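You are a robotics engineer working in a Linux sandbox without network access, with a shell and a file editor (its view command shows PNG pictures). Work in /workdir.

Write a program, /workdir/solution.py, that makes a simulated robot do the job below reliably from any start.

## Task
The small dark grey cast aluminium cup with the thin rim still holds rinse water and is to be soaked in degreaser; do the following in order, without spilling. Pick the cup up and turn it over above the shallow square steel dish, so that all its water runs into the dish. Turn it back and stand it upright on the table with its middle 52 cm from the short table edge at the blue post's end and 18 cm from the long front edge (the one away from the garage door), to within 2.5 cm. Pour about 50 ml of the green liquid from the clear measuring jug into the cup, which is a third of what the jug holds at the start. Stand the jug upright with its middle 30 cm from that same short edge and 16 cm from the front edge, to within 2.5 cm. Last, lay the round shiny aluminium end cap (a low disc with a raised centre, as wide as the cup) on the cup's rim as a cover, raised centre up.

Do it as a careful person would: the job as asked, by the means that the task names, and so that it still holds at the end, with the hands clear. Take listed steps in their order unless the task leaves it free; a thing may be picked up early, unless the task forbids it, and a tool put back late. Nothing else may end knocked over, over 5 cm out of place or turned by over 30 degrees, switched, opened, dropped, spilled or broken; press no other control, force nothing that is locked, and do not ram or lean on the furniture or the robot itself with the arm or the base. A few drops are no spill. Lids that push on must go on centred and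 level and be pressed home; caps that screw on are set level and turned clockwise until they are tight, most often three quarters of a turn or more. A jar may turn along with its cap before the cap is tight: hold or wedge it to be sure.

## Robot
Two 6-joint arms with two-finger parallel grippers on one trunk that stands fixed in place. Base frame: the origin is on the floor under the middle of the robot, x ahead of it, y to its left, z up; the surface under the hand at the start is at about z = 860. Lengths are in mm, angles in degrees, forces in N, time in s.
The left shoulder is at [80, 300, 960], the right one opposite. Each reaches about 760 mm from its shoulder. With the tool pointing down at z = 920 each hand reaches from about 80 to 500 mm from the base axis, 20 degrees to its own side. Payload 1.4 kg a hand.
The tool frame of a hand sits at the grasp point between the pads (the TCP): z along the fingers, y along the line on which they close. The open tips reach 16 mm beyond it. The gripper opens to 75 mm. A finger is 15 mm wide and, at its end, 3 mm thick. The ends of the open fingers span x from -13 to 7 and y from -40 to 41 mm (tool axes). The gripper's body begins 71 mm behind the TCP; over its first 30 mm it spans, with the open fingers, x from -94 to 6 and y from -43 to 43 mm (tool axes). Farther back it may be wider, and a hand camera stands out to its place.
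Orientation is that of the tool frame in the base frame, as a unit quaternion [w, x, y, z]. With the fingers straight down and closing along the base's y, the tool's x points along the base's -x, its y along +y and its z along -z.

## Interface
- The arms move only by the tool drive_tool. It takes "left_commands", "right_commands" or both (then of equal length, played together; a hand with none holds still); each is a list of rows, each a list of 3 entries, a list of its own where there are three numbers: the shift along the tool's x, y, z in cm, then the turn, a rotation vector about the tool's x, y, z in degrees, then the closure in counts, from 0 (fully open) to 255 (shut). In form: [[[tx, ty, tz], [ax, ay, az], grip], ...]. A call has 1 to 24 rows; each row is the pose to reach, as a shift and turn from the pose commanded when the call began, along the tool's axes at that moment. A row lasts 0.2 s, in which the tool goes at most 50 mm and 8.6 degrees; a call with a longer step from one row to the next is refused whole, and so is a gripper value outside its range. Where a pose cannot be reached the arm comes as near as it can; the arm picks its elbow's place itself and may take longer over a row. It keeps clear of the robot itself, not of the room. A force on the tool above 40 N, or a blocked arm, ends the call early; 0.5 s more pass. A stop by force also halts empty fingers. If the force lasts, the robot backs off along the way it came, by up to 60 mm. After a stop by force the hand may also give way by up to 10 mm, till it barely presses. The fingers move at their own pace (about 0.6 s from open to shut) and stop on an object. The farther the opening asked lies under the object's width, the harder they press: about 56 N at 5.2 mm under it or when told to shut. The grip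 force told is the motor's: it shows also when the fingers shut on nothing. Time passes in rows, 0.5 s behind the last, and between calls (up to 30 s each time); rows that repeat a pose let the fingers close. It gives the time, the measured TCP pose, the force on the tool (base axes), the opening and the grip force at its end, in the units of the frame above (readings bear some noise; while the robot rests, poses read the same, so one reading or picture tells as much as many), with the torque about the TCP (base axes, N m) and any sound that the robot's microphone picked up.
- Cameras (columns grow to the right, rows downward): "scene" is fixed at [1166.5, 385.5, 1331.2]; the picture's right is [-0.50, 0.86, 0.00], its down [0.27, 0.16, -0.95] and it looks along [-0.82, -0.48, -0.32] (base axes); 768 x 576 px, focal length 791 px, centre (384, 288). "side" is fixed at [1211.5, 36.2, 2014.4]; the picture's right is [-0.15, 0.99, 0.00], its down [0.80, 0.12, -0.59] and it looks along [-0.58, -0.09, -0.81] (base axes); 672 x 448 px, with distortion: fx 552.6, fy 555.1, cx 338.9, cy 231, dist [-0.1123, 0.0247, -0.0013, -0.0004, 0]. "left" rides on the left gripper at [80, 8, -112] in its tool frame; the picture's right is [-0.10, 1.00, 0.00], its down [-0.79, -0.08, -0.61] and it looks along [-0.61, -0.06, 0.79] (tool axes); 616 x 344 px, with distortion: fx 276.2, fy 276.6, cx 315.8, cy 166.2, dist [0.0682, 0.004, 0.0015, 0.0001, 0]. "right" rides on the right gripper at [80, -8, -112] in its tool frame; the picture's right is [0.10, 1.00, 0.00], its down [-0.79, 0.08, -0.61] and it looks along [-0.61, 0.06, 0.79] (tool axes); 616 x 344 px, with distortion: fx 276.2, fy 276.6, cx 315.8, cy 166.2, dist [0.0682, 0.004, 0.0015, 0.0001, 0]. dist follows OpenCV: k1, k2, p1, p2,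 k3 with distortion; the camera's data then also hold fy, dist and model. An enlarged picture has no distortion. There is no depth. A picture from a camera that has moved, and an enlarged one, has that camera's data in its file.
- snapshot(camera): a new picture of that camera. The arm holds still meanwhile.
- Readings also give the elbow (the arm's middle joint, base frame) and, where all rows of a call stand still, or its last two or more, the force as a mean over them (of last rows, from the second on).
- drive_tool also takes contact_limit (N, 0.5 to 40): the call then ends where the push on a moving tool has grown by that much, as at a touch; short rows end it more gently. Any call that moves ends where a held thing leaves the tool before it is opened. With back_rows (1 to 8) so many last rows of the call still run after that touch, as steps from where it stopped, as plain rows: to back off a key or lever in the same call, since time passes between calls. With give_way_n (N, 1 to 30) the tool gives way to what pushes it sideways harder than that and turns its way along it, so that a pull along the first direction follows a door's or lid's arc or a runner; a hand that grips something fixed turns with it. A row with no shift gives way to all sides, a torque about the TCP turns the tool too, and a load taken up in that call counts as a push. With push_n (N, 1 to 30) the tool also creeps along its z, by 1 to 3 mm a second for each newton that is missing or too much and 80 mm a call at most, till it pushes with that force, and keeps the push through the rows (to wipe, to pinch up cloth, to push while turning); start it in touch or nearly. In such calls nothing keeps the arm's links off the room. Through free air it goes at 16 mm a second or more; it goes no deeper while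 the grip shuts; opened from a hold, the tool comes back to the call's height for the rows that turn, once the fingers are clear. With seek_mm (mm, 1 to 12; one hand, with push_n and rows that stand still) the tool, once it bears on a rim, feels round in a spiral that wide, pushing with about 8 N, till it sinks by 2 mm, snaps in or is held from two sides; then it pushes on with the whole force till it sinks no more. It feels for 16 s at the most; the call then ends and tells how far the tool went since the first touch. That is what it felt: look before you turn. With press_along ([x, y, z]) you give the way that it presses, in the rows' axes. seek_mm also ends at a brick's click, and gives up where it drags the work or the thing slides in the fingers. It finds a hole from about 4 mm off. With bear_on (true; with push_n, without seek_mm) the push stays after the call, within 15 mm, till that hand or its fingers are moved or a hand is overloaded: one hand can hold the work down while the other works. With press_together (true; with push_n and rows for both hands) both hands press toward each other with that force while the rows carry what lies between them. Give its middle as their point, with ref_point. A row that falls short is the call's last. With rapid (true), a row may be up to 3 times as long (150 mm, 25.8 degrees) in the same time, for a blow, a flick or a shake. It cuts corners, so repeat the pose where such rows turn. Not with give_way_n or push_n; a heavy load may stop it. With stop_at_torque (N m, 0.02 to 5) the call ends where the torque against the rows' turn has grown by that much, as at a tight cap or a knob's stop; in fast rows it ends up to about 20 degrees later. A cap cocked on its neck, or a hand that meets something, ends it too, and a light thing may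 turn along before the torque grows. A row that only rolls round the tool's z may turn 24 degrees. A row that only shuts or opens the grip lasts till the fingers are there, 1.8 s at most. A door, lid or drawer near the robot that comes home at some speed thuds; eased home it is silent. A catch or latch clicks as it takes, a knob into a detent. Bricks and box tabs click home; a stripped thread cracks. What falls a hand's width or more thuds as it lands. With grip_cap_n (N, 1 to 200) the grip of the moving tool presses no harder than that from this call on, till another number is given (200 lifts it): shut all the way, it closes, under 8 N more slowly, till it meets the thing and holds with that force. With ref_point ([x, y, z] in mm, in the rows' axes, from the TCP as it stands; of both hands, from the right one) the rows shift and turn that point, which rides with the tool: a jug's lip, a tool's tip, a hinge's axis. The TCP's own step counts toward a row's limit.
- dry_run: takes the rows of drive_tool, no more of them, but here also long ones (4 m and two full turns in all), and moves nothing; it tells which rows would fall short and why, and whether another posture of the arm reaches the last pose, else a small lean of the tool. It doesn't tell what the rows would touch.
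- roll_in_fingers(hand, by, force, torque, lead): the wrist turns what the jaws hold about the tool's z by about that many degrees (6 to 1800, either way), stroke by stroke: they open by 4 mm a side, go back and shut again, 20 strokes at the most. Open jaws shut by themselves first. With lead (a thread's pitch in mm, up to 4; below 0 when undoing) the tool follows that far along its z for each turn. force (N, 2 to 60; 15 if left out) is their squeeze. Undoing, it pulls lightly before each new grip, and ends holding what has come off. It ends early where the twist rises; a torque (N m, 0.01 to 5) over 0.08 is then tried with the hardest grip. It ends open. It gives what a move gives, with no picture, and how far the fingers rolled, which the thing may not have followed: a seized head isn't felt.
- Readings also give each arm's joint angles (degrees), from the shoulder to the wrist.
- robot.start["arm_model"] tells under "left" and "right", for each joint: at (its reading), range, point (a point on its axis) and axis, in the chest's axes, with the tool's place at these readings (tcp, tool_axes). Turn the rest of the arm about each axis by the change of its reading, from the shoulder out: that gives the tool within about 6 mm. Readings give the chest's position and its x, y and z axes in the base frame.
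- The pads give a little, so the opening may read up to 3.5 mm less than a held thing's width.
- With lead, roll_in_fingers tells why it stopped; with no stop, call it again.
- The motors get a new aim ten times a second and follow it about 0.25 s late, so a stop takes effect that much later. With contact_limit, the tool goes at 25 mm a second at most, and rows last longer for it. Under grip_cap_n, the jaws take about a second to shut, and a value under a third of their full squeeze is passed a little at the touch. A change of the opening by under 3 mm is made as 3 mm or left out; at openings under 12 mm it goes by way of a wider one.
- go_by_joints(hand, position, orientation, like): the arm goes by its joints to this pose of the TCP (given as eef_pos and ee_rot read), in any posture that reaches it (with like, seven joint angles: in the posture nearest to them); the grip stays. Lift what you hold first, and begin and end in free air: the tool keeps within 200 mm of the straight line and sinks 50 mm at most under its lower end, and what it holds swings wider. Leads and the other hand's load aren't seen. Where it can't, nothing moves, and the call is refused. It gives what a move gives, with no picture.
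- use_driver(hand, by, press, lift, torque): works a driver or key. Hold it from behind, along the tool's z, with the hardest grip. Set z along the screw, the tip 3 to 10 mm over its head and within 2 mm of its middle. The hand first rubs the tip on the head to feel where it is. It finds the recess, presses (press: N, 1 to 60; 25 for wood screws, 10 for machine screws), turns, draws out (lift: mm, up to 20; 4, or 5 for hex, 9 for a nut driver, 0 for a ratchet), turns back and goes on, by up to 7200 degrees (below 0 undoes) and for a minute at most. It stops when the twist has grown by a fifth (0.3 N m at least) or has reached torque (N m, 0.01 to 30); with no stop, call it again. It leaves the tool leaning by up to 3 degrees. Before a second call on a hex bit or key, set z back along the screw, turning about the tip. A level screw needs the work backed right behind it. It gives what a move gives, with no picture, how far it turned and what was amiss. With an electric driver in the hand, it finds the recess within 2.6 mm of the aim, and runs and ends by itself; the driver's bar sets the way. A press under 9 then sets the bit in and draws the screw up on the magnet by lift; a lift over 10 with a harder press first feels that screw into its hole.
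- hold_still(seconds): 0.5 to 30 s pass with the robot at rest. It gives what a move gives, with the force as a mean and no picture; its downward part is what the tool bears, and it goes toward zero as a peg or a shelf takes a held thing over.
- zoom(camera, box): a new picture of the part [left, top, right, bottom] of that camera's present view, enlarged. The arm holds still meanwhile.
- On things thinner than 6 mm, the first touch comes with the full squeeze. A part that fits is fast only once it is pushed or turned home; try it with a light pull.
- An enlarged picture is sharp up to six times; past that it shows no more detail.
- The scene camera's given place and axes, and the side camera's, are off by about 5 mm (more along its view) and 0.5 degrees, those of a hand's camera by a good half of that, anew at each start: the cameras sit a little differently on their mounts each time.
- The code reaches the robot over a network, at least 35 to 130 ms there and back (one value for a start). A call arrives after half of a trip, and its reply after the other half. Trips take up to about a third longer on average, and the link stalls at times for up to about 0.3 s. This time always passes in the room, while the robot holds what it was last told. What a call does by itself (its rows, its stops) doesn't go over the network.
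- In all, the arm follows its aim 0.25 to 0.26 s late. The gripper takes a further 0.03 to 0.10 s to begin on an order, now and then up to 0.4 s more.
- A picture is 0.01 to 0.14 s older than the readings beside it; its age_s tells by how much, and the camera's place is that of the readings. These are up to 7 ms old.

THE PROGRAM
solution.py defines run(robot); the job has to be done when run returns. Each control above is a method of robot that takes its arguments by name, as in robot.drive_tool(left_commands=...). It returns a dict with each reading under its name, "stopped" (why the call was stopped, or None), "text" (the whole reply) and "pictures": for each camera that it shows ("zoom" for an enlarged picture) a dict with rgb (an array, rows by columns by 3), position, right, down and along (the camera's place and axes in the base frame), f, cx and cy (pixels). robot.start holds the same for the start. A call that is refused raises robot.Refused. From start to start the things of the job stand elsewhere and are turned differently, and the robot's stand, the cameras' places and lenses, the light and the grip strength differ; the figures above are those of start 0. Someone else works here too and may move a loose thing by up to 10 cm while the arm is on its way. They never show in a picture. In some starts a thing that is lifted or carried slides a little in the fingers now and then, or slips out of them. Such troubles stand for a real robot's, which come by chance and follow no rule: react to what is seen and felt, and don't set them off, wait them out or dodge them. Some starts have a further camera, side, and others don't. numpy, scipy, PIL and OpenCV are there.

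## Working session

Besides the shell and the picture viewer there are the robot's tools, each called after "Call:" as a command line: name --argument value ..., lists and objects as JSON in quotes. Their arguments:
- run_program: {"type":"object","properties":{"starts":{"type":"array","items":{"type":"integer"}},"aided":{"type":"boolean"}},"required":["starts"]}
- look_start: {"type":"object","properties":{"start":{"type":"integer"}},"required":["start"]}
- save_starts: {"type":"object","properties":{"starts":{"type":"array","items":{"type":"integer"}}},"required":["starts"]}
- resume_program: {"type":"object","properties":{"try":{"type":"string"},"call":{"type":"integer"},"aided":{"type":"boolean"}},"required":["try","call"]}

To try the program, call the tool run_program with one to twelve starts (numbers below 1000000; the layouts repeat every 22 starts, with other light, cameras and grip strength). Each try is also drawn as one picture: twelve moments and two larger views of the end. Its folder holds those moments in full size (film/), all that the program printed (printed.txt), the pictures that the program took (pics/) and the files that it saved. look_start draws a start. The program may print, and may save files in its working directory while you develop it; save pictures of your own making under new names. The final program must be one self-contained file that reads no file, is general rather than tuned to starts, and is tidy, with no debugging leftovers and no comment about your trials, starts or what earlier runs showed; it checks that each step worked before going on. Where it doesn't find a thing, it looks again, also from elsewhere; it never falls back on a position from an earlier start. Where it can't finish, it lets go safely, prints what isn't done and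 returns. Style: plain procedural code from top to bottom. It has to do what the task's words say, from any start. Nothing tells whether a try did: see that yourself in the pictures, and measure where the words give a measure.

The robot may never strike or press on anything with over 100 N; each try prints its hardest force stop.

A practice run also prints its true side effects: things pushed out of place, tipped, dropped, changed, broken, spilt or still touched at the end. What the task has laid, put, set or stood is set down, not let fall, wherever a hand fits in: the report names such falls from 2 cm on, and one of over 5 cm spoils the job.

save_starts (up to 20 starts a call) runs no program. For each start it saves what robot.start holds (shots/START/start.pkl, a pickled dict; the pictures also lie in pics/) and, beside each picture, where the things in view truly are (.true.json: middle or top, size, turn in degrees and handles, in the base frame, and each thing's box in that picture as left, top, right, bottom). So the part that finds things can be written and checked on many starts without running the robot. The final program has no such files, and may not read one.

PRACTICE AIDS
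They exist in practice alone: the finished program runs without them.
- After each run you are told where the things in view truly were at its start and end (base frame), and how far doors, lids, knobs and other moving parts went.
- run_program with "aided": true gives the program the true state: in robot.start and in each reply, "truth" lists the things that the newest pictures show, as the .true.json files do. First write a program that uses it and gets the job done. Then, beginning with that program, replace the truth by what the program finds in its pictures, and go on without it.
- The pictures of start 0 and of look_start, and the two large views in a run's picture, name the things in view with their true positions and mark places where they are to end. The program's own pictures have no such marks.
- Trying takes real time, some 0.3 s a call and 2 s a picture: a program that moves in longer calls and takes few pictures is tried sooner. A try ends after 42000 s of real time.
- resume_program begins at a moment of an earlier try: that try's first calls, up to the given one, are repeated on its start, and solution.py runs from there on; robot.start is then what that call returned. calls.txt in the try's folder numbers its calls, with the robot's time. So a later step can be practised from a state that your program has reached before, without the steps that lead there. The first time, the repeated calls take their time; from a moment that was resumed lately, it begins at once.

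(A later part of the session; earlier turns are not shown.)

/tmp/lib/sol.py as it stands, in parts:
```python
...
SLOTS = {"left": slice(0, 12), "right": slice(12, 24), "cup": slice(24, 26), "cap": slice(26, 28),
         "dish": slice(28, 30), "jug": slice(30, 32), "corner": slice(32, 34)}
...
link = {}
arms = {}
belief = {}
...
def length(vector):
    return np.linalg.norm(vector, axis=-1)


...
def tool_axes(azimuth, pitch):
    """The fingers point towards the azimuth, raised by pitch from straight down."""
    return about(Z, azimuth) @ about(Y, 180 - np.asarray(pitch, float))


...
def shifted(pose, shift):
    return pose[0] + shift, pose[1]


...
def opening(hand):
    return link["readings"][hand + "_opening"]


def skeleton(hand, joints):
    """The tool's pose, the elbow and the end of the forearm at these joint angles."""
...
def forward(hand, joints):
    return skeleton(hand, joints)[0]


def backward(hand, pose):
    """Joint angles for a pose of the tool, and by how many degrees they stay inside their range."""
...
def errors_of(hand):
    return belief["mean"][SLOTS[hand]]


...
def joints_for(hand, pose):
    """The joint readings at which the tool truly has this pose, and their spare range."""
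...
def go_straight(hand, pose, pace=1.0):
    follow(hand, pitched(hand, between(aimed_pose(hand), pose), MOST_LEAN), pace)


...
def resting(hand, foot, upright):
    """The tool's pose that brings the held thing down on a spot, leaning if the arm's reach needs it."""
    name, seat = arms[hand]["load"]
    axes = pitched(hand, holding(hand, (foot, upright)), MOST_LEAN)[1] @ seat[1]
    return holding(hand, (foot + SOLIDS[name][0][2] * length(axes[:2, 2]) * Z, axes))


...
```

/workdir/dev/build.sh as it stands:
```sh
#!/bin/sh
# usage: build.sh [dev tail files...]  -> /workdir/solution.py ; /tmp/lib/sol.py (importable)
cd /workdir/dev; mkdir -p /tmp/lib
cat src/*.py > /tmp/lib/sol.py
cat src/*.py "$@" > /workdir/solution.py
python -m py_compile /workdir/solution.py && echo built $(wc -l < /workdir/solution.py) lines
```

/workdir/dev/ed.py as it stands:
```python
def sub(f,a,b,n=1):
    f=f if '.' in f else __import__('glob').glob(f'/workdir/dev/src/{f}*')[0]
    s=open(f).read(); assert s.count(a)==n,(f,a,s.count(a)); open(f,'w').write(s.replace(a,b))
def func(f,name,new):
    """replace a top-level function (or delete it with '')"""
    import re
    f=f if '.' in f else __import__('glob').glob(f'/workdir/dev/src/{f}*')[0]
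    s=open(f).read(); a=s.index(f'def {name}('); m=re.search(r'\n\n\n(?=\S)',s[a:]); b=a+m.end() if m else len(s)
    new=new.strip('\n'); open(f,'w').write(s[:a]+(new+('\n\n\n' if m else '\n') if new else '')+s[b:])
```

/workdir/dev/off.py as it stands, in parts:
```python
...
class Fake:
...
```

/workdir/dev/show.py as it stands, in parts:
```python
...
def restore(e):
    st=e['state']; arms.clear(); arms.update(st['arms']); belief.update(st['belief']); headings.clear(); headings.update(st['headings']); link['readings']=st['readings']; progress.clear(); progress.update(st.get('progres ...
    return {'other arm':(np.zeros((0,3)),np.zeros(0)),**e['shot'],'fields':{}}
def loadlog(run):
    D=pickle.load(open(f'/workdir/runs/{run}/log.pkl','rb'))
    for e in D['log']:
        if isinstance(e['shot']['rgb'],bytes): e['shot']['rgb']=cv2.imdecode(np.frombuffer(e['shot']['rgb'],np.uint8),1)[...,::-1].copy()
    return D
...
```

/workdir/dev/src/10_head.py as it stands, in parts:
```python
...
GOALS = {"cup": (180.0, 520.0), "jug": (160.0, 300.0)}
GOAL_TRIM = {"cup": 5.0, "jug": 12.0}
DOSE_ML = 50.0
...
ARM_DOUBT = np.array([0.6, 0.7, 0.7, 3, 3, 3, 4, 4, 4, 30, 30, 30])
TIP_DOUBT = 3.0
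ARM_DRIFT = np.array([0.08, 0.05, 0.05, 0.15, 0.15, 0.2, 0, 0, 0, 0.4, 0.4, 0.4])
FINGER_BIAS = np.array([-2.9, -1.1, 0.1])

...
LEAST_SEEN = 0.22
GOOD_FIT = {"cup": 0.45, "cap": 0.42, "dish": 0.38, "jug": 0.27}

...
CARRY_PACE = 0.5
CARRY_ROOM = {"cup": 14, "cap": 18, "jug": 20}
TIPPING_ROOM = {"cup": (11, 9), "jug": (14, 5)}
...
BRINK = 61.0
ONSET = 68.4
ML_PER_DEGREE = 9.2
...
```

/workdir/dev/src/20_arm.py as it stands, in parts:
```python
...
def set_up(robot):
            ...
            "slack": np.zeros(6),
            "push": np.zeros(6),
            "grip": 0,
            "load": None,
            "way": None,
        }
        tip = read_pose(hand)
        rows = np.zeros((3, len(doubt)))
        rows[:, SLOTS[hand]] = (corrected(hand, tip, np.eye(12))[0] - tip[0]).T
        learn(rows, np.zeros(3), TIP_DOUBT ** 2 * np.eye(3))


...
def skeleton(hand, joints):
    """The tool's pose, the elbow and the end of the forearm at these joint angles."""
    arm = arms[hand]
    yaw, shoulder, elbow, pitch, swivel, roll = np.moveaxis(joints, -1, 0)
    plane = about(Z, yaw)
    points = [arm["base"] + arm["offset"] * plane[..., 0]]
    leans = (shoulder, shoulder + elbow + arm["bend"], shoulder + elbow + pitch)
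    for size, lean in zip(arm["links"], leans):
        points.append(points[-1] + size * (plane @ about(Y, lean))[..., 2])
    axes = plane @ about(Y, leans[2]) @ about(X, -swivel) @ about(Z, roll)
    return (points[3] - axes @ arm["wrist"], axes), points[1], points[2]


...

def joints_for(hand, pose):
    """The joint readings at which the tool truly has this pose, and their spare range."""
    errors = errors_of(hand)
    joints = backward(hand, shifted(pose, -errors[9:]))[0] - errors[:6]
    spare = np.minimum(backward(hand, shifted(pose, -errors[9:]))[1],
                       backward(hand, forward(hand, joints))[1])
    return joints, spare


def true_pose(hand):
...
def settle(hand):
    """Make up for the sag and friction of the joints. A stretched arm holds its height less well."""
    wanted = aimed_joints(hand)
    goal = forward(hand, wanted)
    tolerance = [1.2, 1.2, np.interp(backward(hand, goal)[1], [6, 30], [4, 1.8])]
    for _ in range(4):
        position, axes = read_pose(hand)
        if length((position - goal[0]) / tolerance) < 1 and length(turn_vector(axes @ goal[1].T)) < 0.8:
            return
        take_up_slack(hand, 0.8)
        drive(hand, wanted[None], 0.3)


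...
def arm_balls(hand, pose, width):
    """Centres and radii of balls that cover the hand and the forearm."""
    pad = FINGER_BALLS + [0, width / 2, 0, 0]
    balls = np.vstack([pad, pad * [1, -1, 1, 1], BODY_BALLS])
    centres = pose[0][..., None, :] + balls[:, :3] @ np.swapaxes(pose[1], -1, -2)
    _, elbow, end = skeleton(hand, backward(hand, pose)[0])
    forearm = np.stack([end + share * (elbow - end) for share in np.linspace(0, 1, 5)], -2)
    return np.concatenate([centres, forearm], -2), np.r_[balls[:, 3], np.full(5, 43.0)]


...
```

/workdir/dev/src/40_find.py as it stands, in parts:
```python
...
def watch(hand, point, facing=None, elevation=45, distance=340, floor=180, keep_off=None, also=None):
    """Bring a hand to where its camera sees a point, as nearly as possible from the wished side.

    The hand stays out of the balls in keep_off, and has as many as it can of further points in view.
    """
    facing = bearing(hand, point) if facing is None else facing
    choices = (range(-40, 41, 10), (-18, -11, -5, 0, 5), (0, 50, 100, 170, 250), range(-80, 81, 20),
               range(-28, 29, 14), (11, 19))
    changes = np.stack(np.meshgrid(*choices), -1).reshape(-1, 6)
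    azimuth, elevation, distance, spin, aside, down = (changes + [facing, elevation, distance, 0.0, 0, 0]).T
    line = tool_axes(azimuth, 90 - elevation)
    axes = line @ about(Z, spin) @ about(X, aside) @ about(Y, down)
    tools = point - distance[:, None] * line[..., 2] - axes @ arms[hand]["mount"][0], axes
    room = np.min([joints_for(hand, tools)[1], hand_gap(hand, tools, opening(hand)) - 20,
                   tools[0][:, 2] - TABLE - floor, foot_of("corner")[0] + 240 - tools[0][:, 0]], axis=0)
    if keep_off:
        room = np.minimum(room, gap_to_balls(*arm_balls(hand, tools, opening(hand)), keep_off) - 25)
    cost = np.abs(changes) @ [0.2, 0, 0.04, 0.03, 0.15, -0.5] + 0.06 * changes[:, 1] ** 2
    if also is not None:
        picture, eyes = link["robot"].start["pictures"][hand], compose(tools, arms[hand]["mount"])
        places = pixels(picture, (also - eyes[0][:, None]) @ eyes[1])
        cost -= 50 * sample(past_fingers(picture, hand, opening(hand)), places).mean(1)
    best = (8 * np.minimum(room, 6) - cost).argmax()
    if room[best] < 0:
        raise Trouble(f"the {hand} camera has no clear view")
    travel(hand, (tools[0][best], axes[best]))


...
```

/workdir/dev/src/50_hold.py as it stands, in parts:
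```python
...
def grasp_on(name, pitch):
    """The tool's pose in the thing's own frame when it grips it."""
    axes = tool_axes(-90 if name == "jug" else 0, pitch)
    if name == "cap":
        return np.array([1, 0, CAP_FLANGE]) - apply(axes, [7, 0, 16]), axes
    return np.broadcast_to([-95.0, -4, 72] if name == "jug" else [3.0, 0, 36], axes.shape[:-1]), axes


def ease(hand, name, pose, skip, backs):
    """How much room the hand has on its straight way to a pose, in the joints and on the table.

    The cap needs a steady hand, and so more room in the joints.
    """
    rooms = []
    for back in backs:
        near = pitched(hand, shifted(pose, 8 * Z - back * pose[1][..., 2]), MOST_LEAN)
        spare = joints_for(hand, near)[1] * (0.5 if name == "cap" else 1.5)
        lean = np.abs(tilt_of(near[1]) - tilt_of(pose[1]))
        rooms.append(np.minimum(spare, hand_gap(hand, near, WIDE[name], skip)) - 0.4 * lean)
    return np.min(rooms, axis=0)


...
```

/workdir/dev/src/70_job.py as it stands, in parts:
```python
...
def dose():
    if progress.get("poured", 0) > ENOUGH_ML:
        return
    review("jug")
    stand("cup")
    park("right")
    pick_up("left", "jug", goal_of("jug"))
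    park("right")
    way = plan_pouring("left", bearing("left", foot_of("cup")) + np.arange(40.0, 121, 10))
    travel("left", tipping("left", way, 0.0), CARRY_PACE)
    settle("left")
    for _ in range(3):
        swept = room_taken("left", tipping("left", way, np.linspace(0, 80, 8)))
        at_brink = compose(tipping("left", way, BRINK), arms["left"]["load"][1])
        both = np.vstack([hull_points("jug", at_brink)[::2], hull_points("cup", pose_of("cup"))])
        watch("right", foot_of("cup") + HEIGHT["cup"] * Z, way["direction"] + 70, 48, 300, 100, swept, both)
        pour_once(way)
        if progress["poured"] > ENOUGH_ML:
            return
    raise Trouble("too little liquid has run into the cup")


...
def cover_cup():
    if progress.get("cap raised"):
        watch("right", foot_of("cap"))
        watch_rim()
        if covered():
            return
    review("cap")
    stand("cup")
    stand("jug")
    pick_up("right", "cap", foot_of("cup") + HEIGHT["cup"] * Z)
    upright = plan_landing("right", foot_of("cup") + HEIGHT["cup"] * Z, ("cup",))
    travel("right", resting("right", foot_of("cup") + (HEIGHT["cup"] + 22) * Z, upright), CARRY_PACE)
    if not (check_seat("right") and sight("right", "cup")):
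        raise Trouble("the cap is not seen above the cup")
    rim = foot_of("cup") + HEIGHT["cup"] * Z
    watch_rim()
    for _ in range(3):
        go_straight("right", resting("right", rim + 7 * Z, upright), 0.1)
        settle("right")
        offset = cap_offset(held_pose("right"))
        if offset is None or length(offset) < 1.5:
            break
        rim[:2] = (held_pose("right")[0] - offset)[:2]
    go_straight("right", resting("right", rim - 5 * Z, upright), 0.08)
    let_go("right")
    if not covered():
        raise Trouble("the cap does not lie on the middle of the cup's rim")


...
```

```bash
cd /workdir/dev && grep -E " fit .* (cup|dish) at.*q 0\.[2-4]" ../runs/0{13,14,15,16,17,29}_*/dev.txt | cut -c9-170; grep -E " fit .* jug at.*q 0\.[0-2]" ../runs/0{13,14,15,16,17,29}_*/dev.txt | cut -c9-170; cat t_all.py
```

```text
013_start7/dev.txt:[312 457.7]  fit 112 cup at [582.7, 47.2, 859.6] moved [3.0, -0.9, -0.4] [0.0, 0.0, 0.0] q 0.41 seen 0.91
015_start0/dev.txt:[116 200.4]  fit 33 cup at [574.7, -49.4, 866.9] moved [4.4, 3.0, 0.4] [0.8, -2.5, 0.1] q 0.49 seen 0.52
015_start6/dev.txt:[67 81.8]  fit 27 cup at [580.8, -21.9, 887.6] moved [-0.8, 0.1, -0.8] [-0.6, 2.0, -0.0] q 0.35 seen 0.54
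015_start6/dev.txt:[67 81.8]  fit 27 cup at [589.5, -25.5, 892.7] moved [7.9, -3.4, 4.4] [-0.3, -4.2, 0.0] q 0.44 seen 0.73
016_start3/dev.txt:[109 127.6]  fit 43 dish at [456.9, -185.3, 854.9] moved [1.3, 3.6, -5.1] [-0.0, -0.0, -2.9] q 0.44 seen 0.54
017_start12/dev.txt:[100 142.9]  fit 47 cup at [622.8, -85.4, 862.4] moved [14.9, 17.7, 2.4] [0.0, 0.0, 0.0] q 0.25 seen 1.00
017_start12/dev.txt:[117 166.6]  fit 57 cup at [634.1, -80.0, 856.4] moved [19.3, -1.4, -3.6] [0.0, 0.0, 0.0] q 0.29 seen 1.00
017_start12/dev.txt:[120 169.8]  fit 59 cup at [589.4, -231.9, 857.7] moved [-0.9, 4.2, -2.3] [0.0, 0.0, 0.0] q 0.21 seen 1.00
017_start12/dev.txt:[168 243.8]  fit 87 cup at [628.6, -81.3, 858.7] moved [14.0, 8.0, -1.3] [0.0, 0.0, 0.0] q 0.25 seen 1.00
017_start12/dev.txt:[171 246.8]  fit 89 cup at [588.1, -232.1, 859.0] moved [5.0, -2.8, -1.0] [0.0, 0.0, 0.0] q 0.20 seen 1.00
017_start12/dev.txt:[223 327.9]  fit 119 cup at [629.5, -83.3, 862.0] moved [11.5, -0.7, 2.0] [0.0, 0.0, 0.0] q 0.25 seen 1.00
017_start16/dev.txt:[174 305.8]  fit 51 cup at [670.6, 1.6, 862.1] moved [0.4, -2.6, 2.1] [0.0, 0.0, 0.0] q 0.47 seen 1.00
017_start16/dev.txt:[368 578.8]  fit 119 cup at [676.9, 9.4, 864.1] moved [5.3, 6.5, 4.1] [0.0, 0.0, 0.0] q 0.45 seen 1.00
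017_start16/dev.txt:[370 578.8]  fit 121 cup at [677.9, 9.4, 864.4] moved [6.4, 6.3, 4.4] [0.0, 0.0, 0.0] q 0.45 seen 1.00
017_start3/dev.txt:[58 66.8]  fit 25 cup at [556.9, 10.3, 879.2] moved [-1.3, -0.7, -3.0] [0.0, -0.5, 0.0] q 0.41 seen 0.55
029_start10/dev.txt:[190 304.4]  fit 73 cup at [575.2, -0.7, 860.8] moved [0.3, -1.4, 0.8] [0.0, 0.0, 0.0] q 0.49 seen 1.00
029_start10/dev.txt:[228 366.4]  fit 86 cup at [578.1, 0.4, 862.6] moved [2.7, -0.3, 2.6] [0.0, 0.0, 0.0] q 0.46 seen 1.00
029_start9/dev.txt:[61 100.3]  fit 28 cup at [581.9, -362.7, 892.7] moved [-2.4, -0.4, 9.1] [-2.3, 3.3, -0.0] q 0.49 seen 0.52
013_start1/dev.txt:[21 27.3]  fit 9 jug at [438.4, 532.2, 858.6] moved [1.4, -8.8, -1.4] [0.0, 0.0, 0.0] q 0.06 seen 0.98
013_start1/dev.txt:[21 27.3]  fit 9 jug at [439.8, 532.0, 860.5] moved [1.4, -0.2, 2.0] [0.0, 0.0, 1.3] q 0.17 seen 1.00
013_start12/dev.txt:[21 25.2]  fit 9 jug at [535.3, 536.2, 861.0] moved [17.3, -5.8, 1.0] [0.0, 0.0, 0.0] q 0.06 seen 0.96
013_start12/dev.txt:[21 25.2]  fit 9 jug at [536.4, 536.9, 860.7] moved [1.0, 0.7, -0.3] [-0.0, -0.0, -0.7] q 0.17 seen 1.00
013_start6/dev.txt:[21 25.3]  fit 9 jug at [534.2, 534.3, 861.2] moved [15.2, -3.7, 1.2] [0.0, 0.0, 0.0] q 0.06 seen 0.96
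013_start6/dev.txt:[21 25.3]  fit 9 jug at [533.5, 534.7, 863.3] moved [-0.8, 0.4, 2.0] [-0.0, -0.0, 0.2] q 0.17 seen 1.00
013_start7/dev.txt:[21 26.5]  fit 9 jug at [507.3, 532.2, 861.5] moved [8.3, -14.8, 1.5] [0.0, 0.0, 0.0] q 0.05 seen 0.96
013_start7/dev.txt:[21 26.5]  fit 9 jug at [506.1, 532.7, 863.1] moved [-1.2, 0.5, 1.7] [-0.0, -0.0, -0.8] q 0.18 seen 1.00
013_start7/dev.txt:[185 295.8]  fit 63 jug at [435.7, -46.5, 922.9] moved [-2.6, -4.8, 0.4] [-2.1, 0.5, -2.7] q 0.28 seen 0.43
017_start6/dev.txt:[189 323.6]  fit 55 jug at [527.0, -25.1, 882.6] moved [-1.1, -4.9, -4.9] [2.5, 6.3, -5.3] q 0.26 seen 0.75
017_start6/dev.txt:[321 554.0]  fit 96 jug at [488.5, -28.3, 906.6] moved [7.6, 23.9, -6.9] [11.3, -3.3, -2.9] q 0.27 seen 0.80
017_start6/dev.txt:[322 554.0]  fit 97 jug at [489.1, -28.6, 906.1] moved [0.5, -0.3, -0.5] [-0.5, -0.2, 0.3] q 0.29 seen 0.79
017_start6/dev.txt:[328 560.5]  fit 98 jug at [479.9, -52.2, 918.0] moved [0.4, -0.6, 7.7] [2.2, 2.4, 2.5] q 0.29 seen 0.74
017_start9/dev.txt:[172 302.1]  fit 53 jug at [481.1, -99.5, 901.2] moved [18.8, -5.1, 13.9] [4.2, -5.8, -6.1] q 0.26 seen 0.71
029_start10/dev.txt:[214 342.8]  fit 82 jug at [436.4, -71.1, 913.6] moved [9.4, 13.5, -0.5] [7.9, -4.3, -1.0] q 0.29 seen 0.82
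029_start15/dev.txt:[155 279.4]  fit 57 jug at [474.6, -119.0, 878.4] moved [-5.3, -1.6, -2.9] [-0.6, 1.1, 0.3] q 0.28 seen 0.79
029_start16/dev.txt:[160 298.3]  fit 62 jug at [542.8, -70.1, 904.9] moved [11.1, 21.2, -7.5] [8.8, -4.9, -2.9] q 0.27 seen 0.80
029_start16/dev.txt:[161 298.3]  fit 63 jug at [544.3, -70.6, 905.3] moved [1.5, -0.4, 0.4] [0.1, -0.6, 0.5] q 0.28 seen 0.80
"""whole job offline with a perfect robot and perfect sight"""
from t_plan import *
import t_plan
class R:
    Refused=KeyError
    def hold_still(s,**k): pass
W={}
def fsend(h,poses,**o):
    j,sp=backward(h,poses); W['spare']=min(W.get('spare',99),sp.min()); put(h,(poses[0][-1],poses[1][-1]))
    if arms[h]['load']: W['lean']=max(W.get('lean',0),0 if arms[h]['way'] else tilt_of(compose(poses,arms[h]['load'][1])[1]).max())
    if arms[h]['load'] and not arms[h]['way']: n=arms[h]['load'][0]; W['H'+n]=max(W.get('H'+n,0),(compose(poses,arms[h]['load'][1])[0][:,2]-TABLE).max())
def fgrip(h,w):
    link['readings'][h+'_opening']=w or ((44 if link['readings'][h+'_opening']==54 else 62) if h=='right' else 10)
    if w==0: W['o']+=f" grip(sp{backward(h,read_pose(h))[1]:.0f} p{180-tilt_of(read_pose(h)[1]):.0f} gap{hand_gap(h,true_pose(h),75,tuple(SOLIDS)):.0f})"
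def flet(h):
    W['o']+=f" {arms[h]['load'][0]}(lean{tilt_of(held_pose(h)[1]):.0f} sp{backward(h,read_pose(h))[1]:.0f})"; _let(h)
import importlib; _let=sol.let_go
src=open('/tmp/lib/sol.py').read(); exec(src[src.index('def drive('):src.index('def take_up_slack')],sol.__dict__)
sol.send=fsend; sol.set_grip=fgrip; sol.let_go=flet; sol.sight=lambda *a,**k:True; sol.check_seat=lambda h:True; sol.measure_liquid=lambda h:50; sol.cap_offset=lambda c:(W.update(o=W["o"]+" "+eye("left",c[0])),np.zeros(3))[1]
if __name__=='__main__':
  for i in map(int,sys.argv[1:]):
    layout(i); R.start=link['robot'].start; link['robot']=R(); W.clear(); W['o']=f"{i} corner{foot_of('corner')[:2].astype(int)}"; t0=time.time()
    try: empty_cup(); stand('cup'); dose(); stand('jug'); cover_cup()
    except Trouble as e: W['o']+=f' TROUBLE {e}'
    print(W['o'],f"spare{W['spare']:.0f} lean{W['lean']:.0f} t{time.time()-t0:.0f} H{[int(W.get('H'+n,0)) for n in ('cup','jug','cap')]}",flush=True)
```

```bash
cd /workdir/dev && cp -r src keep/src_029 && python - <<'E'
from ed import *
sub('10','GOAL_TRIM = {"cup": 5.0, "jug": 12.0}','GOAL_TRIM = {"cup": 5.0, "jug": 17.0}')
sub('10','GOOD_FIT = {"cup": 0.45, "cap": 0.42,','GOOD_FIT = {"cup": 0.37, "cap": 0.3,')
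sub('10','"cap": 18, "jug": 20}','"cap": 18, "jug": 24}')
sub('10','ONSET = 68.4','ONSET = 67.9')
sub('10','TIP_DOUBT = 3.0\n','TIP_DOUBT = 3.0\nMOST_JOINT_ERROR = 8.6\n')
sub('20','''    """The tool's pose, the elbow and the end of the forearm at these joint angles."""''','''    """The tool's pose, the shoulder, the elbow and the end of the forearm at these joint angles."""''')
sub('20','axes), points[1], points[2]','axes), *points[:3]')
sub('20','    _, elbow, end = skeleton(','    _, _, elbow, end = skeleton(')
func('20','corrected','''def shift_at(hand, joints, shift):
    """The part of an arm's shift that shows at these joint angles: less where it is stretched."""
    _, shoulder, elbow, end = skeleton(hand, joints)
    reach = np.maximum(*(np.abs(((end - start) * shift).sum(-1)) for start in (shoulder, elbow)))
    angle = np.degrees(reach / (length(np.cross(end - shoulder, end - elbow)) + 1))
    return shift / np.maximum(angle / MOST_JOINT_ERROR, 1)[..., None]


def corrected(hand, pose, errors):
    """Where the tool truly is when its pose reads as given."""
    joints = backward(hand, pose)[0] + errors[..., :6]
    return shifted(forward(hand, joints), shift_at(hand, joints, errors[..., 9:]))
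''')
func('20','joints_for','''def joints_for(hand, pose):
    """The joint readings at which the tool truly has this pose, and their spare range."""
    errors = errors_of(hand)
    joints, spare = backward(hand, shifted(pose, -np.maximum(errors[9:] @ X, 0) * X))
    for _ in range(3):
        joints, spare = backward(hand, shifted(pose, -shift_at(hand, joints, errors[9:])))
    joints, limits = joints - errors[:6], arms[hand]["range"]
    return joints, np.minimum(spare, np.minimum(joints - limits[:, 0], limits[:, 1] - joints).min(-1))
''')
sub('40','opening(hand)), keep_off) - 25)','opening(hand)), keep_off) - 36)')
sub('50','tool_axes(-90 if name == "jug" else 0, pitch)','tool_axes(-94 if name == "jug" else 0, pitch)')
sub('70','''rim + 7 * Z, upright), 0.1)''','''rim + 2 * Z, upright), 0.1)''')
sub('70','''    for _ in range(3):
        go_straight("right", resting''','''    for _ in range(4):
        go_straight("right", resting''')
sub('70','''    go_straight("right", resting("right", rim - 5 * Z, upright), 0.08)
''','')
E
./build.sh hooks.py x7.py; cat t_plan.py | head -40; python - <<'E'
from show import *
D=loadlog('029_start9'); L=D['log']; link['robot']=Fake(D['start']); restore(L[100])
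for sx in (43,20,-22,-40):
    belief['mean'][SLOTS['right']][9]=sx
    for x in (500,600,650,680,700,720):
        p=(np.array([x,0,900.]),tool_axes(25,52)); j,sp=joints_for('right',p); c=corrected('right',forward('right',j),errors_of('right'))
        print(sx,x,j.round(1),round(sp,1),(c[0]-p[0]).round(2),shift_at('right',j,errors_of('right')[9:]))
E
```

```text
built 1773 lines
from off import *
import json,glob
def layout(i):
    st=pickle.load(open(f'/workdir/shots/{i}/start.pkl','rb')); T={}
    for f in glob.glob(f'/workdir/shots/{i}/pics/*.true.json'):
        for t in json.load(open(f))['things']: T[t['name']]=t
    set_up(Fake(st)); link['readings']=dict(st)
    for n in SOLIDS:
        p,R=tpose(T,n); forget(n,p); headings[n]=azimuth_of(R[:,0])
    forget('corner',tcorner(T))
    for h in HANDS: put(h,polar_pose(h,*PARKED))
    return T
def put(h,pose):
    x,y,z,w=Rotation.from_matrix(pose[1]).as_quat(); link['readings'].update({h+'_eef_pos':pose[0],h+'_ee_rot':[w,x,y,z]}); arms[h]['commanded']=pose
def fdrive(h,j,pace=1): put(h,forward(h,j[-1]))
sol.drive=fdrive
def eye(h,p):
    v=compose(true_pose(h),arms[h]['mount'])[0]-p; return f"az{azimuth_of(-v):.0f} el{np.degrees(np.arcsin(v[2]/length(v))):.0f} d{length(v):.0f}"
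if __name__=='__main__':
  for i in map(int,sys.argv[1:]) if sys.argv[1:] else range(22):
   o=f'{i}'
   try:
    layout(i); t0=time.time()
    for h in HANDS: [travel(h,polar_pose(h,*v)) for v in VIEWS[h]+MORE_VIEWS+[PARKED]]
    for n,h in WATCHER.items(): watch(h,foot_of(n)); travel(h,polar_pose(h,*PARKED))
    g=plan_grasp('right','cup',goal_of('cup')); arms['right']['load']='cup',inverse(grasp_on('cup',g[0])); link['readings']['right_opening']=62
    w=plan_emptying('right'); o+=f" cup p{g[0]:.0f} | psi {azimuth_of(w['lip']):.0f} d{w['direction']-bearing('right',foot_of('dish')):.0f} max{w['tilts'][-1]:.0f} H{(w['places'][[0,8,12,16,20,-1],2]-TABLE).astype(int)}"
    put('right',tipping('right',w,0.0)); watch('left',foot_of('dish')); o+=' '+eye('left',foot_of('dish'))
    for h in HANDS: put(h,polar_pose(h,*PARKED))
    arms['right']['load']=None; forget('cup',goal_of('cup')); link['readings']['right_opening']=75
    g=plan_grasp('left','jug',goal_of('jug')); arms['left']['load']='jug',inverse(grasp_on('jug',g[0])); link['readings']['left_opening']=11
    h='left'; w=plan_pouring(h,bearing(h,foot_of('cup'))+np.arange(40.,121,10)); o+=f" | jug p{g[0]:.0f} d{w['direction']:.0f} s{w['spare'].min():.0f} H{(w['places'][[0,4,8,12,13,14,15],2]-TABLE).astype(int)}"
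    put(h,tipping(h,w,0.0)); watch('right',foot_of('cup')+55*Z,w['direction']+70,48,300,100,room_taken(h,tipping(h,w,np.linspace(0,80,8)))); o+=' '+eye('right',foot_of('cup')+55*Z)
    for h in HANDS: put(h,polar_pose(h,*PARKED))
    arms['left']['load']=None; forget('jug',goal_of('jug'))
    g=plan_grasp('right','cap',goal_of('cup')+55*Z); o+=f"| cap p{g[0]:.0f} s{g[1]-bearing('right',foot_of('cap')):.0f}"
   except Trouble as e: o+=f' TROUBLE {e}'
   print(o,round(time.time()-t0,1))
43 500 [ 40.7  21.3 108.3 -11.1 -14.5  11.2] 66.0 [ 0. -0. -0.] [43.   -4.83 -8.42]
43 600 [31.9 39.8 79.9 -2.1 -7.7  5.7] 56.9 [-0.05  0.01  0.01] [30.63 -3.44 -6.  ]
43 650 [28.4 53.6 55.9  8.  -4.9  3.5] 32.9 [-0.19  0.02  0.04] [18.78 -2.11 -3.68]
43 680 [26.1 75.9 13.1 28.4 -3.2  2.1] -10.7 [-5.19  0.09  0.63] [ 0.3  -0.03 -0.06]
43 700 [25.  76.6 13.1 27.8 -2.3  1.4] -27.7 [-19.11  -9.31  -5.21] [ 0.3  -0.03 -0.06]
43 720 [24.3 77.  13.1 27.3 -1.7  0.9] -42.2 [-35.01 -16.18  -8.94] [ 0.3  -0.03 -0.06]
20 500 [ 38.6  24.7 103.3  -9.8 -12.9   9.9] 71.0 [-0. -0. -0.] [20.   -4.83 -8.42]
20 600 [31.4 41.9 75.7 -0.  -7.3  5.3] 52.7 [-0. -0. -0.] [20.   -4.83 -8.42]
20 650 [28.6 53.6 54.8  9.1 -5.1  3.6] 31.8 [ 0. -0.  0.] [20.   -4.83 -8.42]
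20 680 [25.9 76.1 13.1 28.3 -3.   1.9] -13.4 [-3.71 -1.95 -1.14] [ 0.35 -0.09 -0.15]
20 700 [25.  76.6 13.1 27.8 -2.3  1.4] -27.7 [-19.02  -9.41  -5.38] [ 0.35 -0.08 -0.15]
20 720 [24.3 77.  13.1 27.3 -1.7  0.9] -42.2 [-34.92 -16.28  -9.11] [ 0.34 -0.08 -0.14]
-22 500 [ 35.3  31.4  93.1  -6.6 -10.3   7.7] 70.1 [ 0. -0. -0.] [-22.    -4.83  -8.42]
-22 600 [29.3 49.7 62.5  5.3 -5.6  4. ] 39.5 [0.08 0.02 0.03] [-15.25  -3.35  -5.84]
-22 650 [27.  63.  38.2 16.2 -3.8  2.6] 15.2 [0.36 0.08 0.14] [-7.78 -1.71 -2.98]
-22 680 [25.9 76.1 13.1 28.2 -3.   1.9] -13.7 [-4.64 -2.14 -1.3 ] [-0.22 -0.05 -0.09]
-22 700 [25.  76.6 13.1 27.8 -2.3  1.4] -27.7 [-20.15  -9.35  -5.26] [-0.22 -0.05 -0.08]
-22 720 [24.3 77.  13.1 27.3 -1.7  0.9] -42.2 [-36.04 -16.21  -9.  ] [-0.22 -0.05 -0.08]
-40 500 [34.7 32.3 92.3 -6.8 -9.9  7.4] 69.3 [0.03 0.   0.01] [-26.95  -3.25  -5.67]
-40 600 [29.1 50.  62.5  5.  -5.5  3.9] 39.5 [0.09 0.01 0.02] [-16.75  -2.02  -3.53]
-40 650 [26.9 63.1 38.2 16.  -3.8  2.6] 15.2 [0.39 0.05 0.08] [-8.48 -1.02 -1.79]
-40 680 [25.9 76.1 13.1 28.2 -3.   1.9] -13.7 [-4.68 -2.1  -1.23] [-0.24 -0.03 -0.05]
-40 700 [25.  76.6 13.1 27.8 -2.3  1.4] -27.7 [-20.19  -9.31  -5.19] [-0.24 -0.03 -0.05]
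-40 720 [24.3 77.  13.1 27.3 -1.7  0.9] -42.2 [-36.08 -16.17  -8.93] [-0.24 -0.03 -0.05]
```

```bash
cd /workdir/dev && python - <<'E'
from ed import *
func('20','joints_for','''def joints_for(hand, pose):
    """The joint readings at which the tool truly has this pose, and their spare range."""
    errors = errors_of(hand)
    joints, spare = backward(hand, pose)
    for _ in range(3):
        joints = backward(hand, shifted(pose, -shift_at(hand, joints, errors[9:])))[0]
    joints = joints - errors[:6]
    return joints, np.minimum(spare, backward(hand, forward(hand, joints))[1])
''')
E
./build.sh hooks.py x7.py; (OMP_NUM_THREADS=1 timeout 560 python t_all.py 0 1 2 3 4 5 6 7 8 9 10 > /tmp/o1.txt 2>&1 &  OMP_NUM_THREADS=1 timeout 560 python t_all.py 11 12 13 14 15 16 17 18 19 20 21 > /tmp/o2.txt 2>&1; wait); cat /tmp/o1.txt /tmp/o2.txt
```

```text
built 1773 lines
0 corner[390 470] grip(sp42 p52 gap20) cup(lean0 sp61) grip(sp60 p66 gap23) jug(lean0 sp65) grip(sp49 p45 gap-2) az-54 el31 d297 cap(lean0 sp52) az-54 el30 d295 spare5 lean1 t52 H[29, 57, 103]
1 corner[390 570] grip(sp20 p52 gap18) cup(lean0 sp45) grip(sp58 p66 gap24) jug(lean0 sp54) grip(sp72 p48 gap-2) az-45 el36 d297 cap(lean0 sp36) az-45 el35 d295 spare6 lean1 t39 H[36, 30, 76]
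2 corner[390 520] grip(sp73 p52 gap21) cup(lean0 sp56) grip(sp71 p66 gap22) jug(lean0 sp59) grip(sp61 p45 gap-2) az-49 el35 d300 cap(lean0 sp42) az-49 el35 d298 spare6 lean1 t44 H[36, 31, 78]
3 corner[340 520] grip(sp59 p52 gap20) cup(lean0 sp71) grip(sp39 p66 gap24) jug(lean0 sp47) grip(sp62 p45 gap-2) az-47 el36 d300 cap(lean0 sp59) az-47 el35 d298 spare6 lean1 t47 H[36, 30, 79]
4 corner[340 570] grip(sp73 p52 gap21) cup(lean0 sp61) grip(sp64 p66 gap23) jug(lean0 sp42) grip(sp54 p45 gap-2) az-43 el36 d297 cap(lean0 sp48) az-43 el35 d295 spare6 lean1 t43 H[36, 30, 103]
5 corner[390 520] grip(sp65 p52 gap21) cup(lean0 sp56) grip(sp56 p66 gap24) jug(lean0 sp59) grip(sp57 p45 gap-2) az-49 el35 d300 cap(lean0 sp42) az-49 el35 d298 spare6 lean1 t49 H[36, 30, 79]
6 corner[440 570] grip(sp59 p52 gap20) cup(lean0 sp20) grip(sp62 p66 gap22) jug(lean0 sp68) grip(sp25 p54 gap-7) az-48 el29 d292 cap(lean0 sp28) az-48 el30 d294 spare5 lean3 t40 H[37, 31, 106]
7 corner[390 570] grip(sp23 p52 gap18) cup(lean0 sp45) grip(sp48 p66 gap24) jug(lean0 sp54) grip(sp39 p48 gap-3) az-45 el34 d291 cap(lean1 sp36) az-45 el35 d295 spare6 lean1 t41 H[36, 30, 103]
8 corner[340 520] grip(sp70 p52 gap21) cup(lean0 sp71) grip(sp34 p66 gap24) jug(lean0 sp47) grip(sp62 p45 gap-2) az-47 el36 d300 cap(lean0 sp59) az-47 el35 d298 spare4 lean1 t37 H[36, 29, 79]
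9 corner[390 470] grip(sp69 p52 gap20) cup(lean0 sp65) grip(sp66 p66 gap23) jug(lean0 sp65) grip(sp49 p45 gap-2) az-54 el31 d297 cap(lean0 sp52) az-54 el30 d295 spare5 lean1 t45 H[36, 31, 103]
10 corner[390 520] grip(sp52 p52 gap21) cup(lean0 sp56) grip(sp49 p66 gap24) jug(lean0 sp59) grip(sp73 p45 gap-1) az-49 el35 d300 cap(lean0 sp42) az-49 el35 d298 spare6 lean1 t41 H[37, 39, 78]
11 corner[390 470] grip(sp53 p52 gap21) cup(lean0 sp65) grip(sp54 p66 gap24) jug(lean0 sp65) grip(sp60 p45 gap-2) az-54 el31 d299 cap(lean0 sp52) az-54 el30 d297 spare6 lean1 t51 H[34, 30, 79]
12 corner[440 570] grip(sp56 p52 gap20) cup(lean0 sp20) grip(sp56 p66 gap22) jug(lean0 sp67) grip(sp27 p54 gap-7) az-48 el29 d291 cap(lean1 sp28) az-48 el30 d294 spare6 lean2 t38 H[29, 32, 103]
13 corner[390 570] grip(sp63 p52 gap20) cup(lean0 sp45) grip(sp63 p66 gap23) jug(lean0 sp54) grip(sp39 p48 gap-3) az-45 el34 d291 cap(lean1 sp36) az-45 el35 d295 spare6 lean1 t44 H[36, 30, 103]
14 corner[440 570] grip(sp58 p52 gap20) cup(lean0 sp20) grip(sp58 p66 gap24) jug(lean0 sp68) grip(sp22 p54 gap-7) az-48 el29 d292 cap(lean0 sp27) az-48 el30 d294 spare6 lean4 t46 H[37, 31, 105]
15 corner[390 470] grip(sp69 p52 gap21) cup(lean0 sp65) grip(sp64 p66 gap22) jug(lean0 sp65) grip(sp49 p45 gap-2) az-53 el31 d297 cap(lean0 sp52) az-53 el30 d295 spare6 lean1 t40 H[36, 31, 103]
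16 corner[490 520] grip(sp74 p55 gap13) cup(lean0 sp13) grip(sp72 p66 gap22) jug(lean0 sp64) grip(sp40 p54 gap-7) az-53 el35 d291 cap(lean0 sp12) az-53 el36 d295 spare6 lean2 t51 H[28, 31, 98]
17 corner[440 470] grip(sp67 p52 gap20) cup(lean0 sp48) grip(sp61 p66 gap23) jug(lean0 sp69) grip(sp62 p48 gap-2) az-56 el30 d299 cap(lean0 sp39) az-56 el30 d297 spare6 lean1 t40 H[36, 31, 79]
18 corner[340 570] grip(sp69 p52 gap21) cup(lean0 sp61) grip(sp62 p66 gap23) jug(lean0 sp43) grip(sp68 p45 gap-1) az-42 el36 d297 cap(lean0 sp48) az-42 el35 d295 spare6 lean1 t42 H[36, 34, 73]
19 corner[440 520] grip(sp54 p52 gap19) cup(lean0 sp37) grip(sp62 p66 gap22) jug(lean0 sp70) grip(sp30 p51 gap-3) az-51 el29 d292 cap(lean0 sp34) az-51 el30 d295 spare6 lean1 t36 H[37, 31, 106]
20 corner[390 470] grip(sp38 p55 gap14) cup(lean0 sp47) grip(sp55 p66 gap23) jug(lean0 sp65) grip(sp49 p45 gap-2) az-54 el31 d297 cap(lean0 sp53) az-54 el30 d295 spare6 lean1 t43 H[35, 30, 103]
21 corner[390 520] grip(sp54 p52 gap21) cup(lean0 sp56) grip(sp54 p66 gap24) jug(lean0 sp59) grip(sp64 p45 gap-2) az-49 el35 d300 cap(lean0 sp42) az-49 el35 d298 spare6 lean1 t45 H[35, 31, 79]
```

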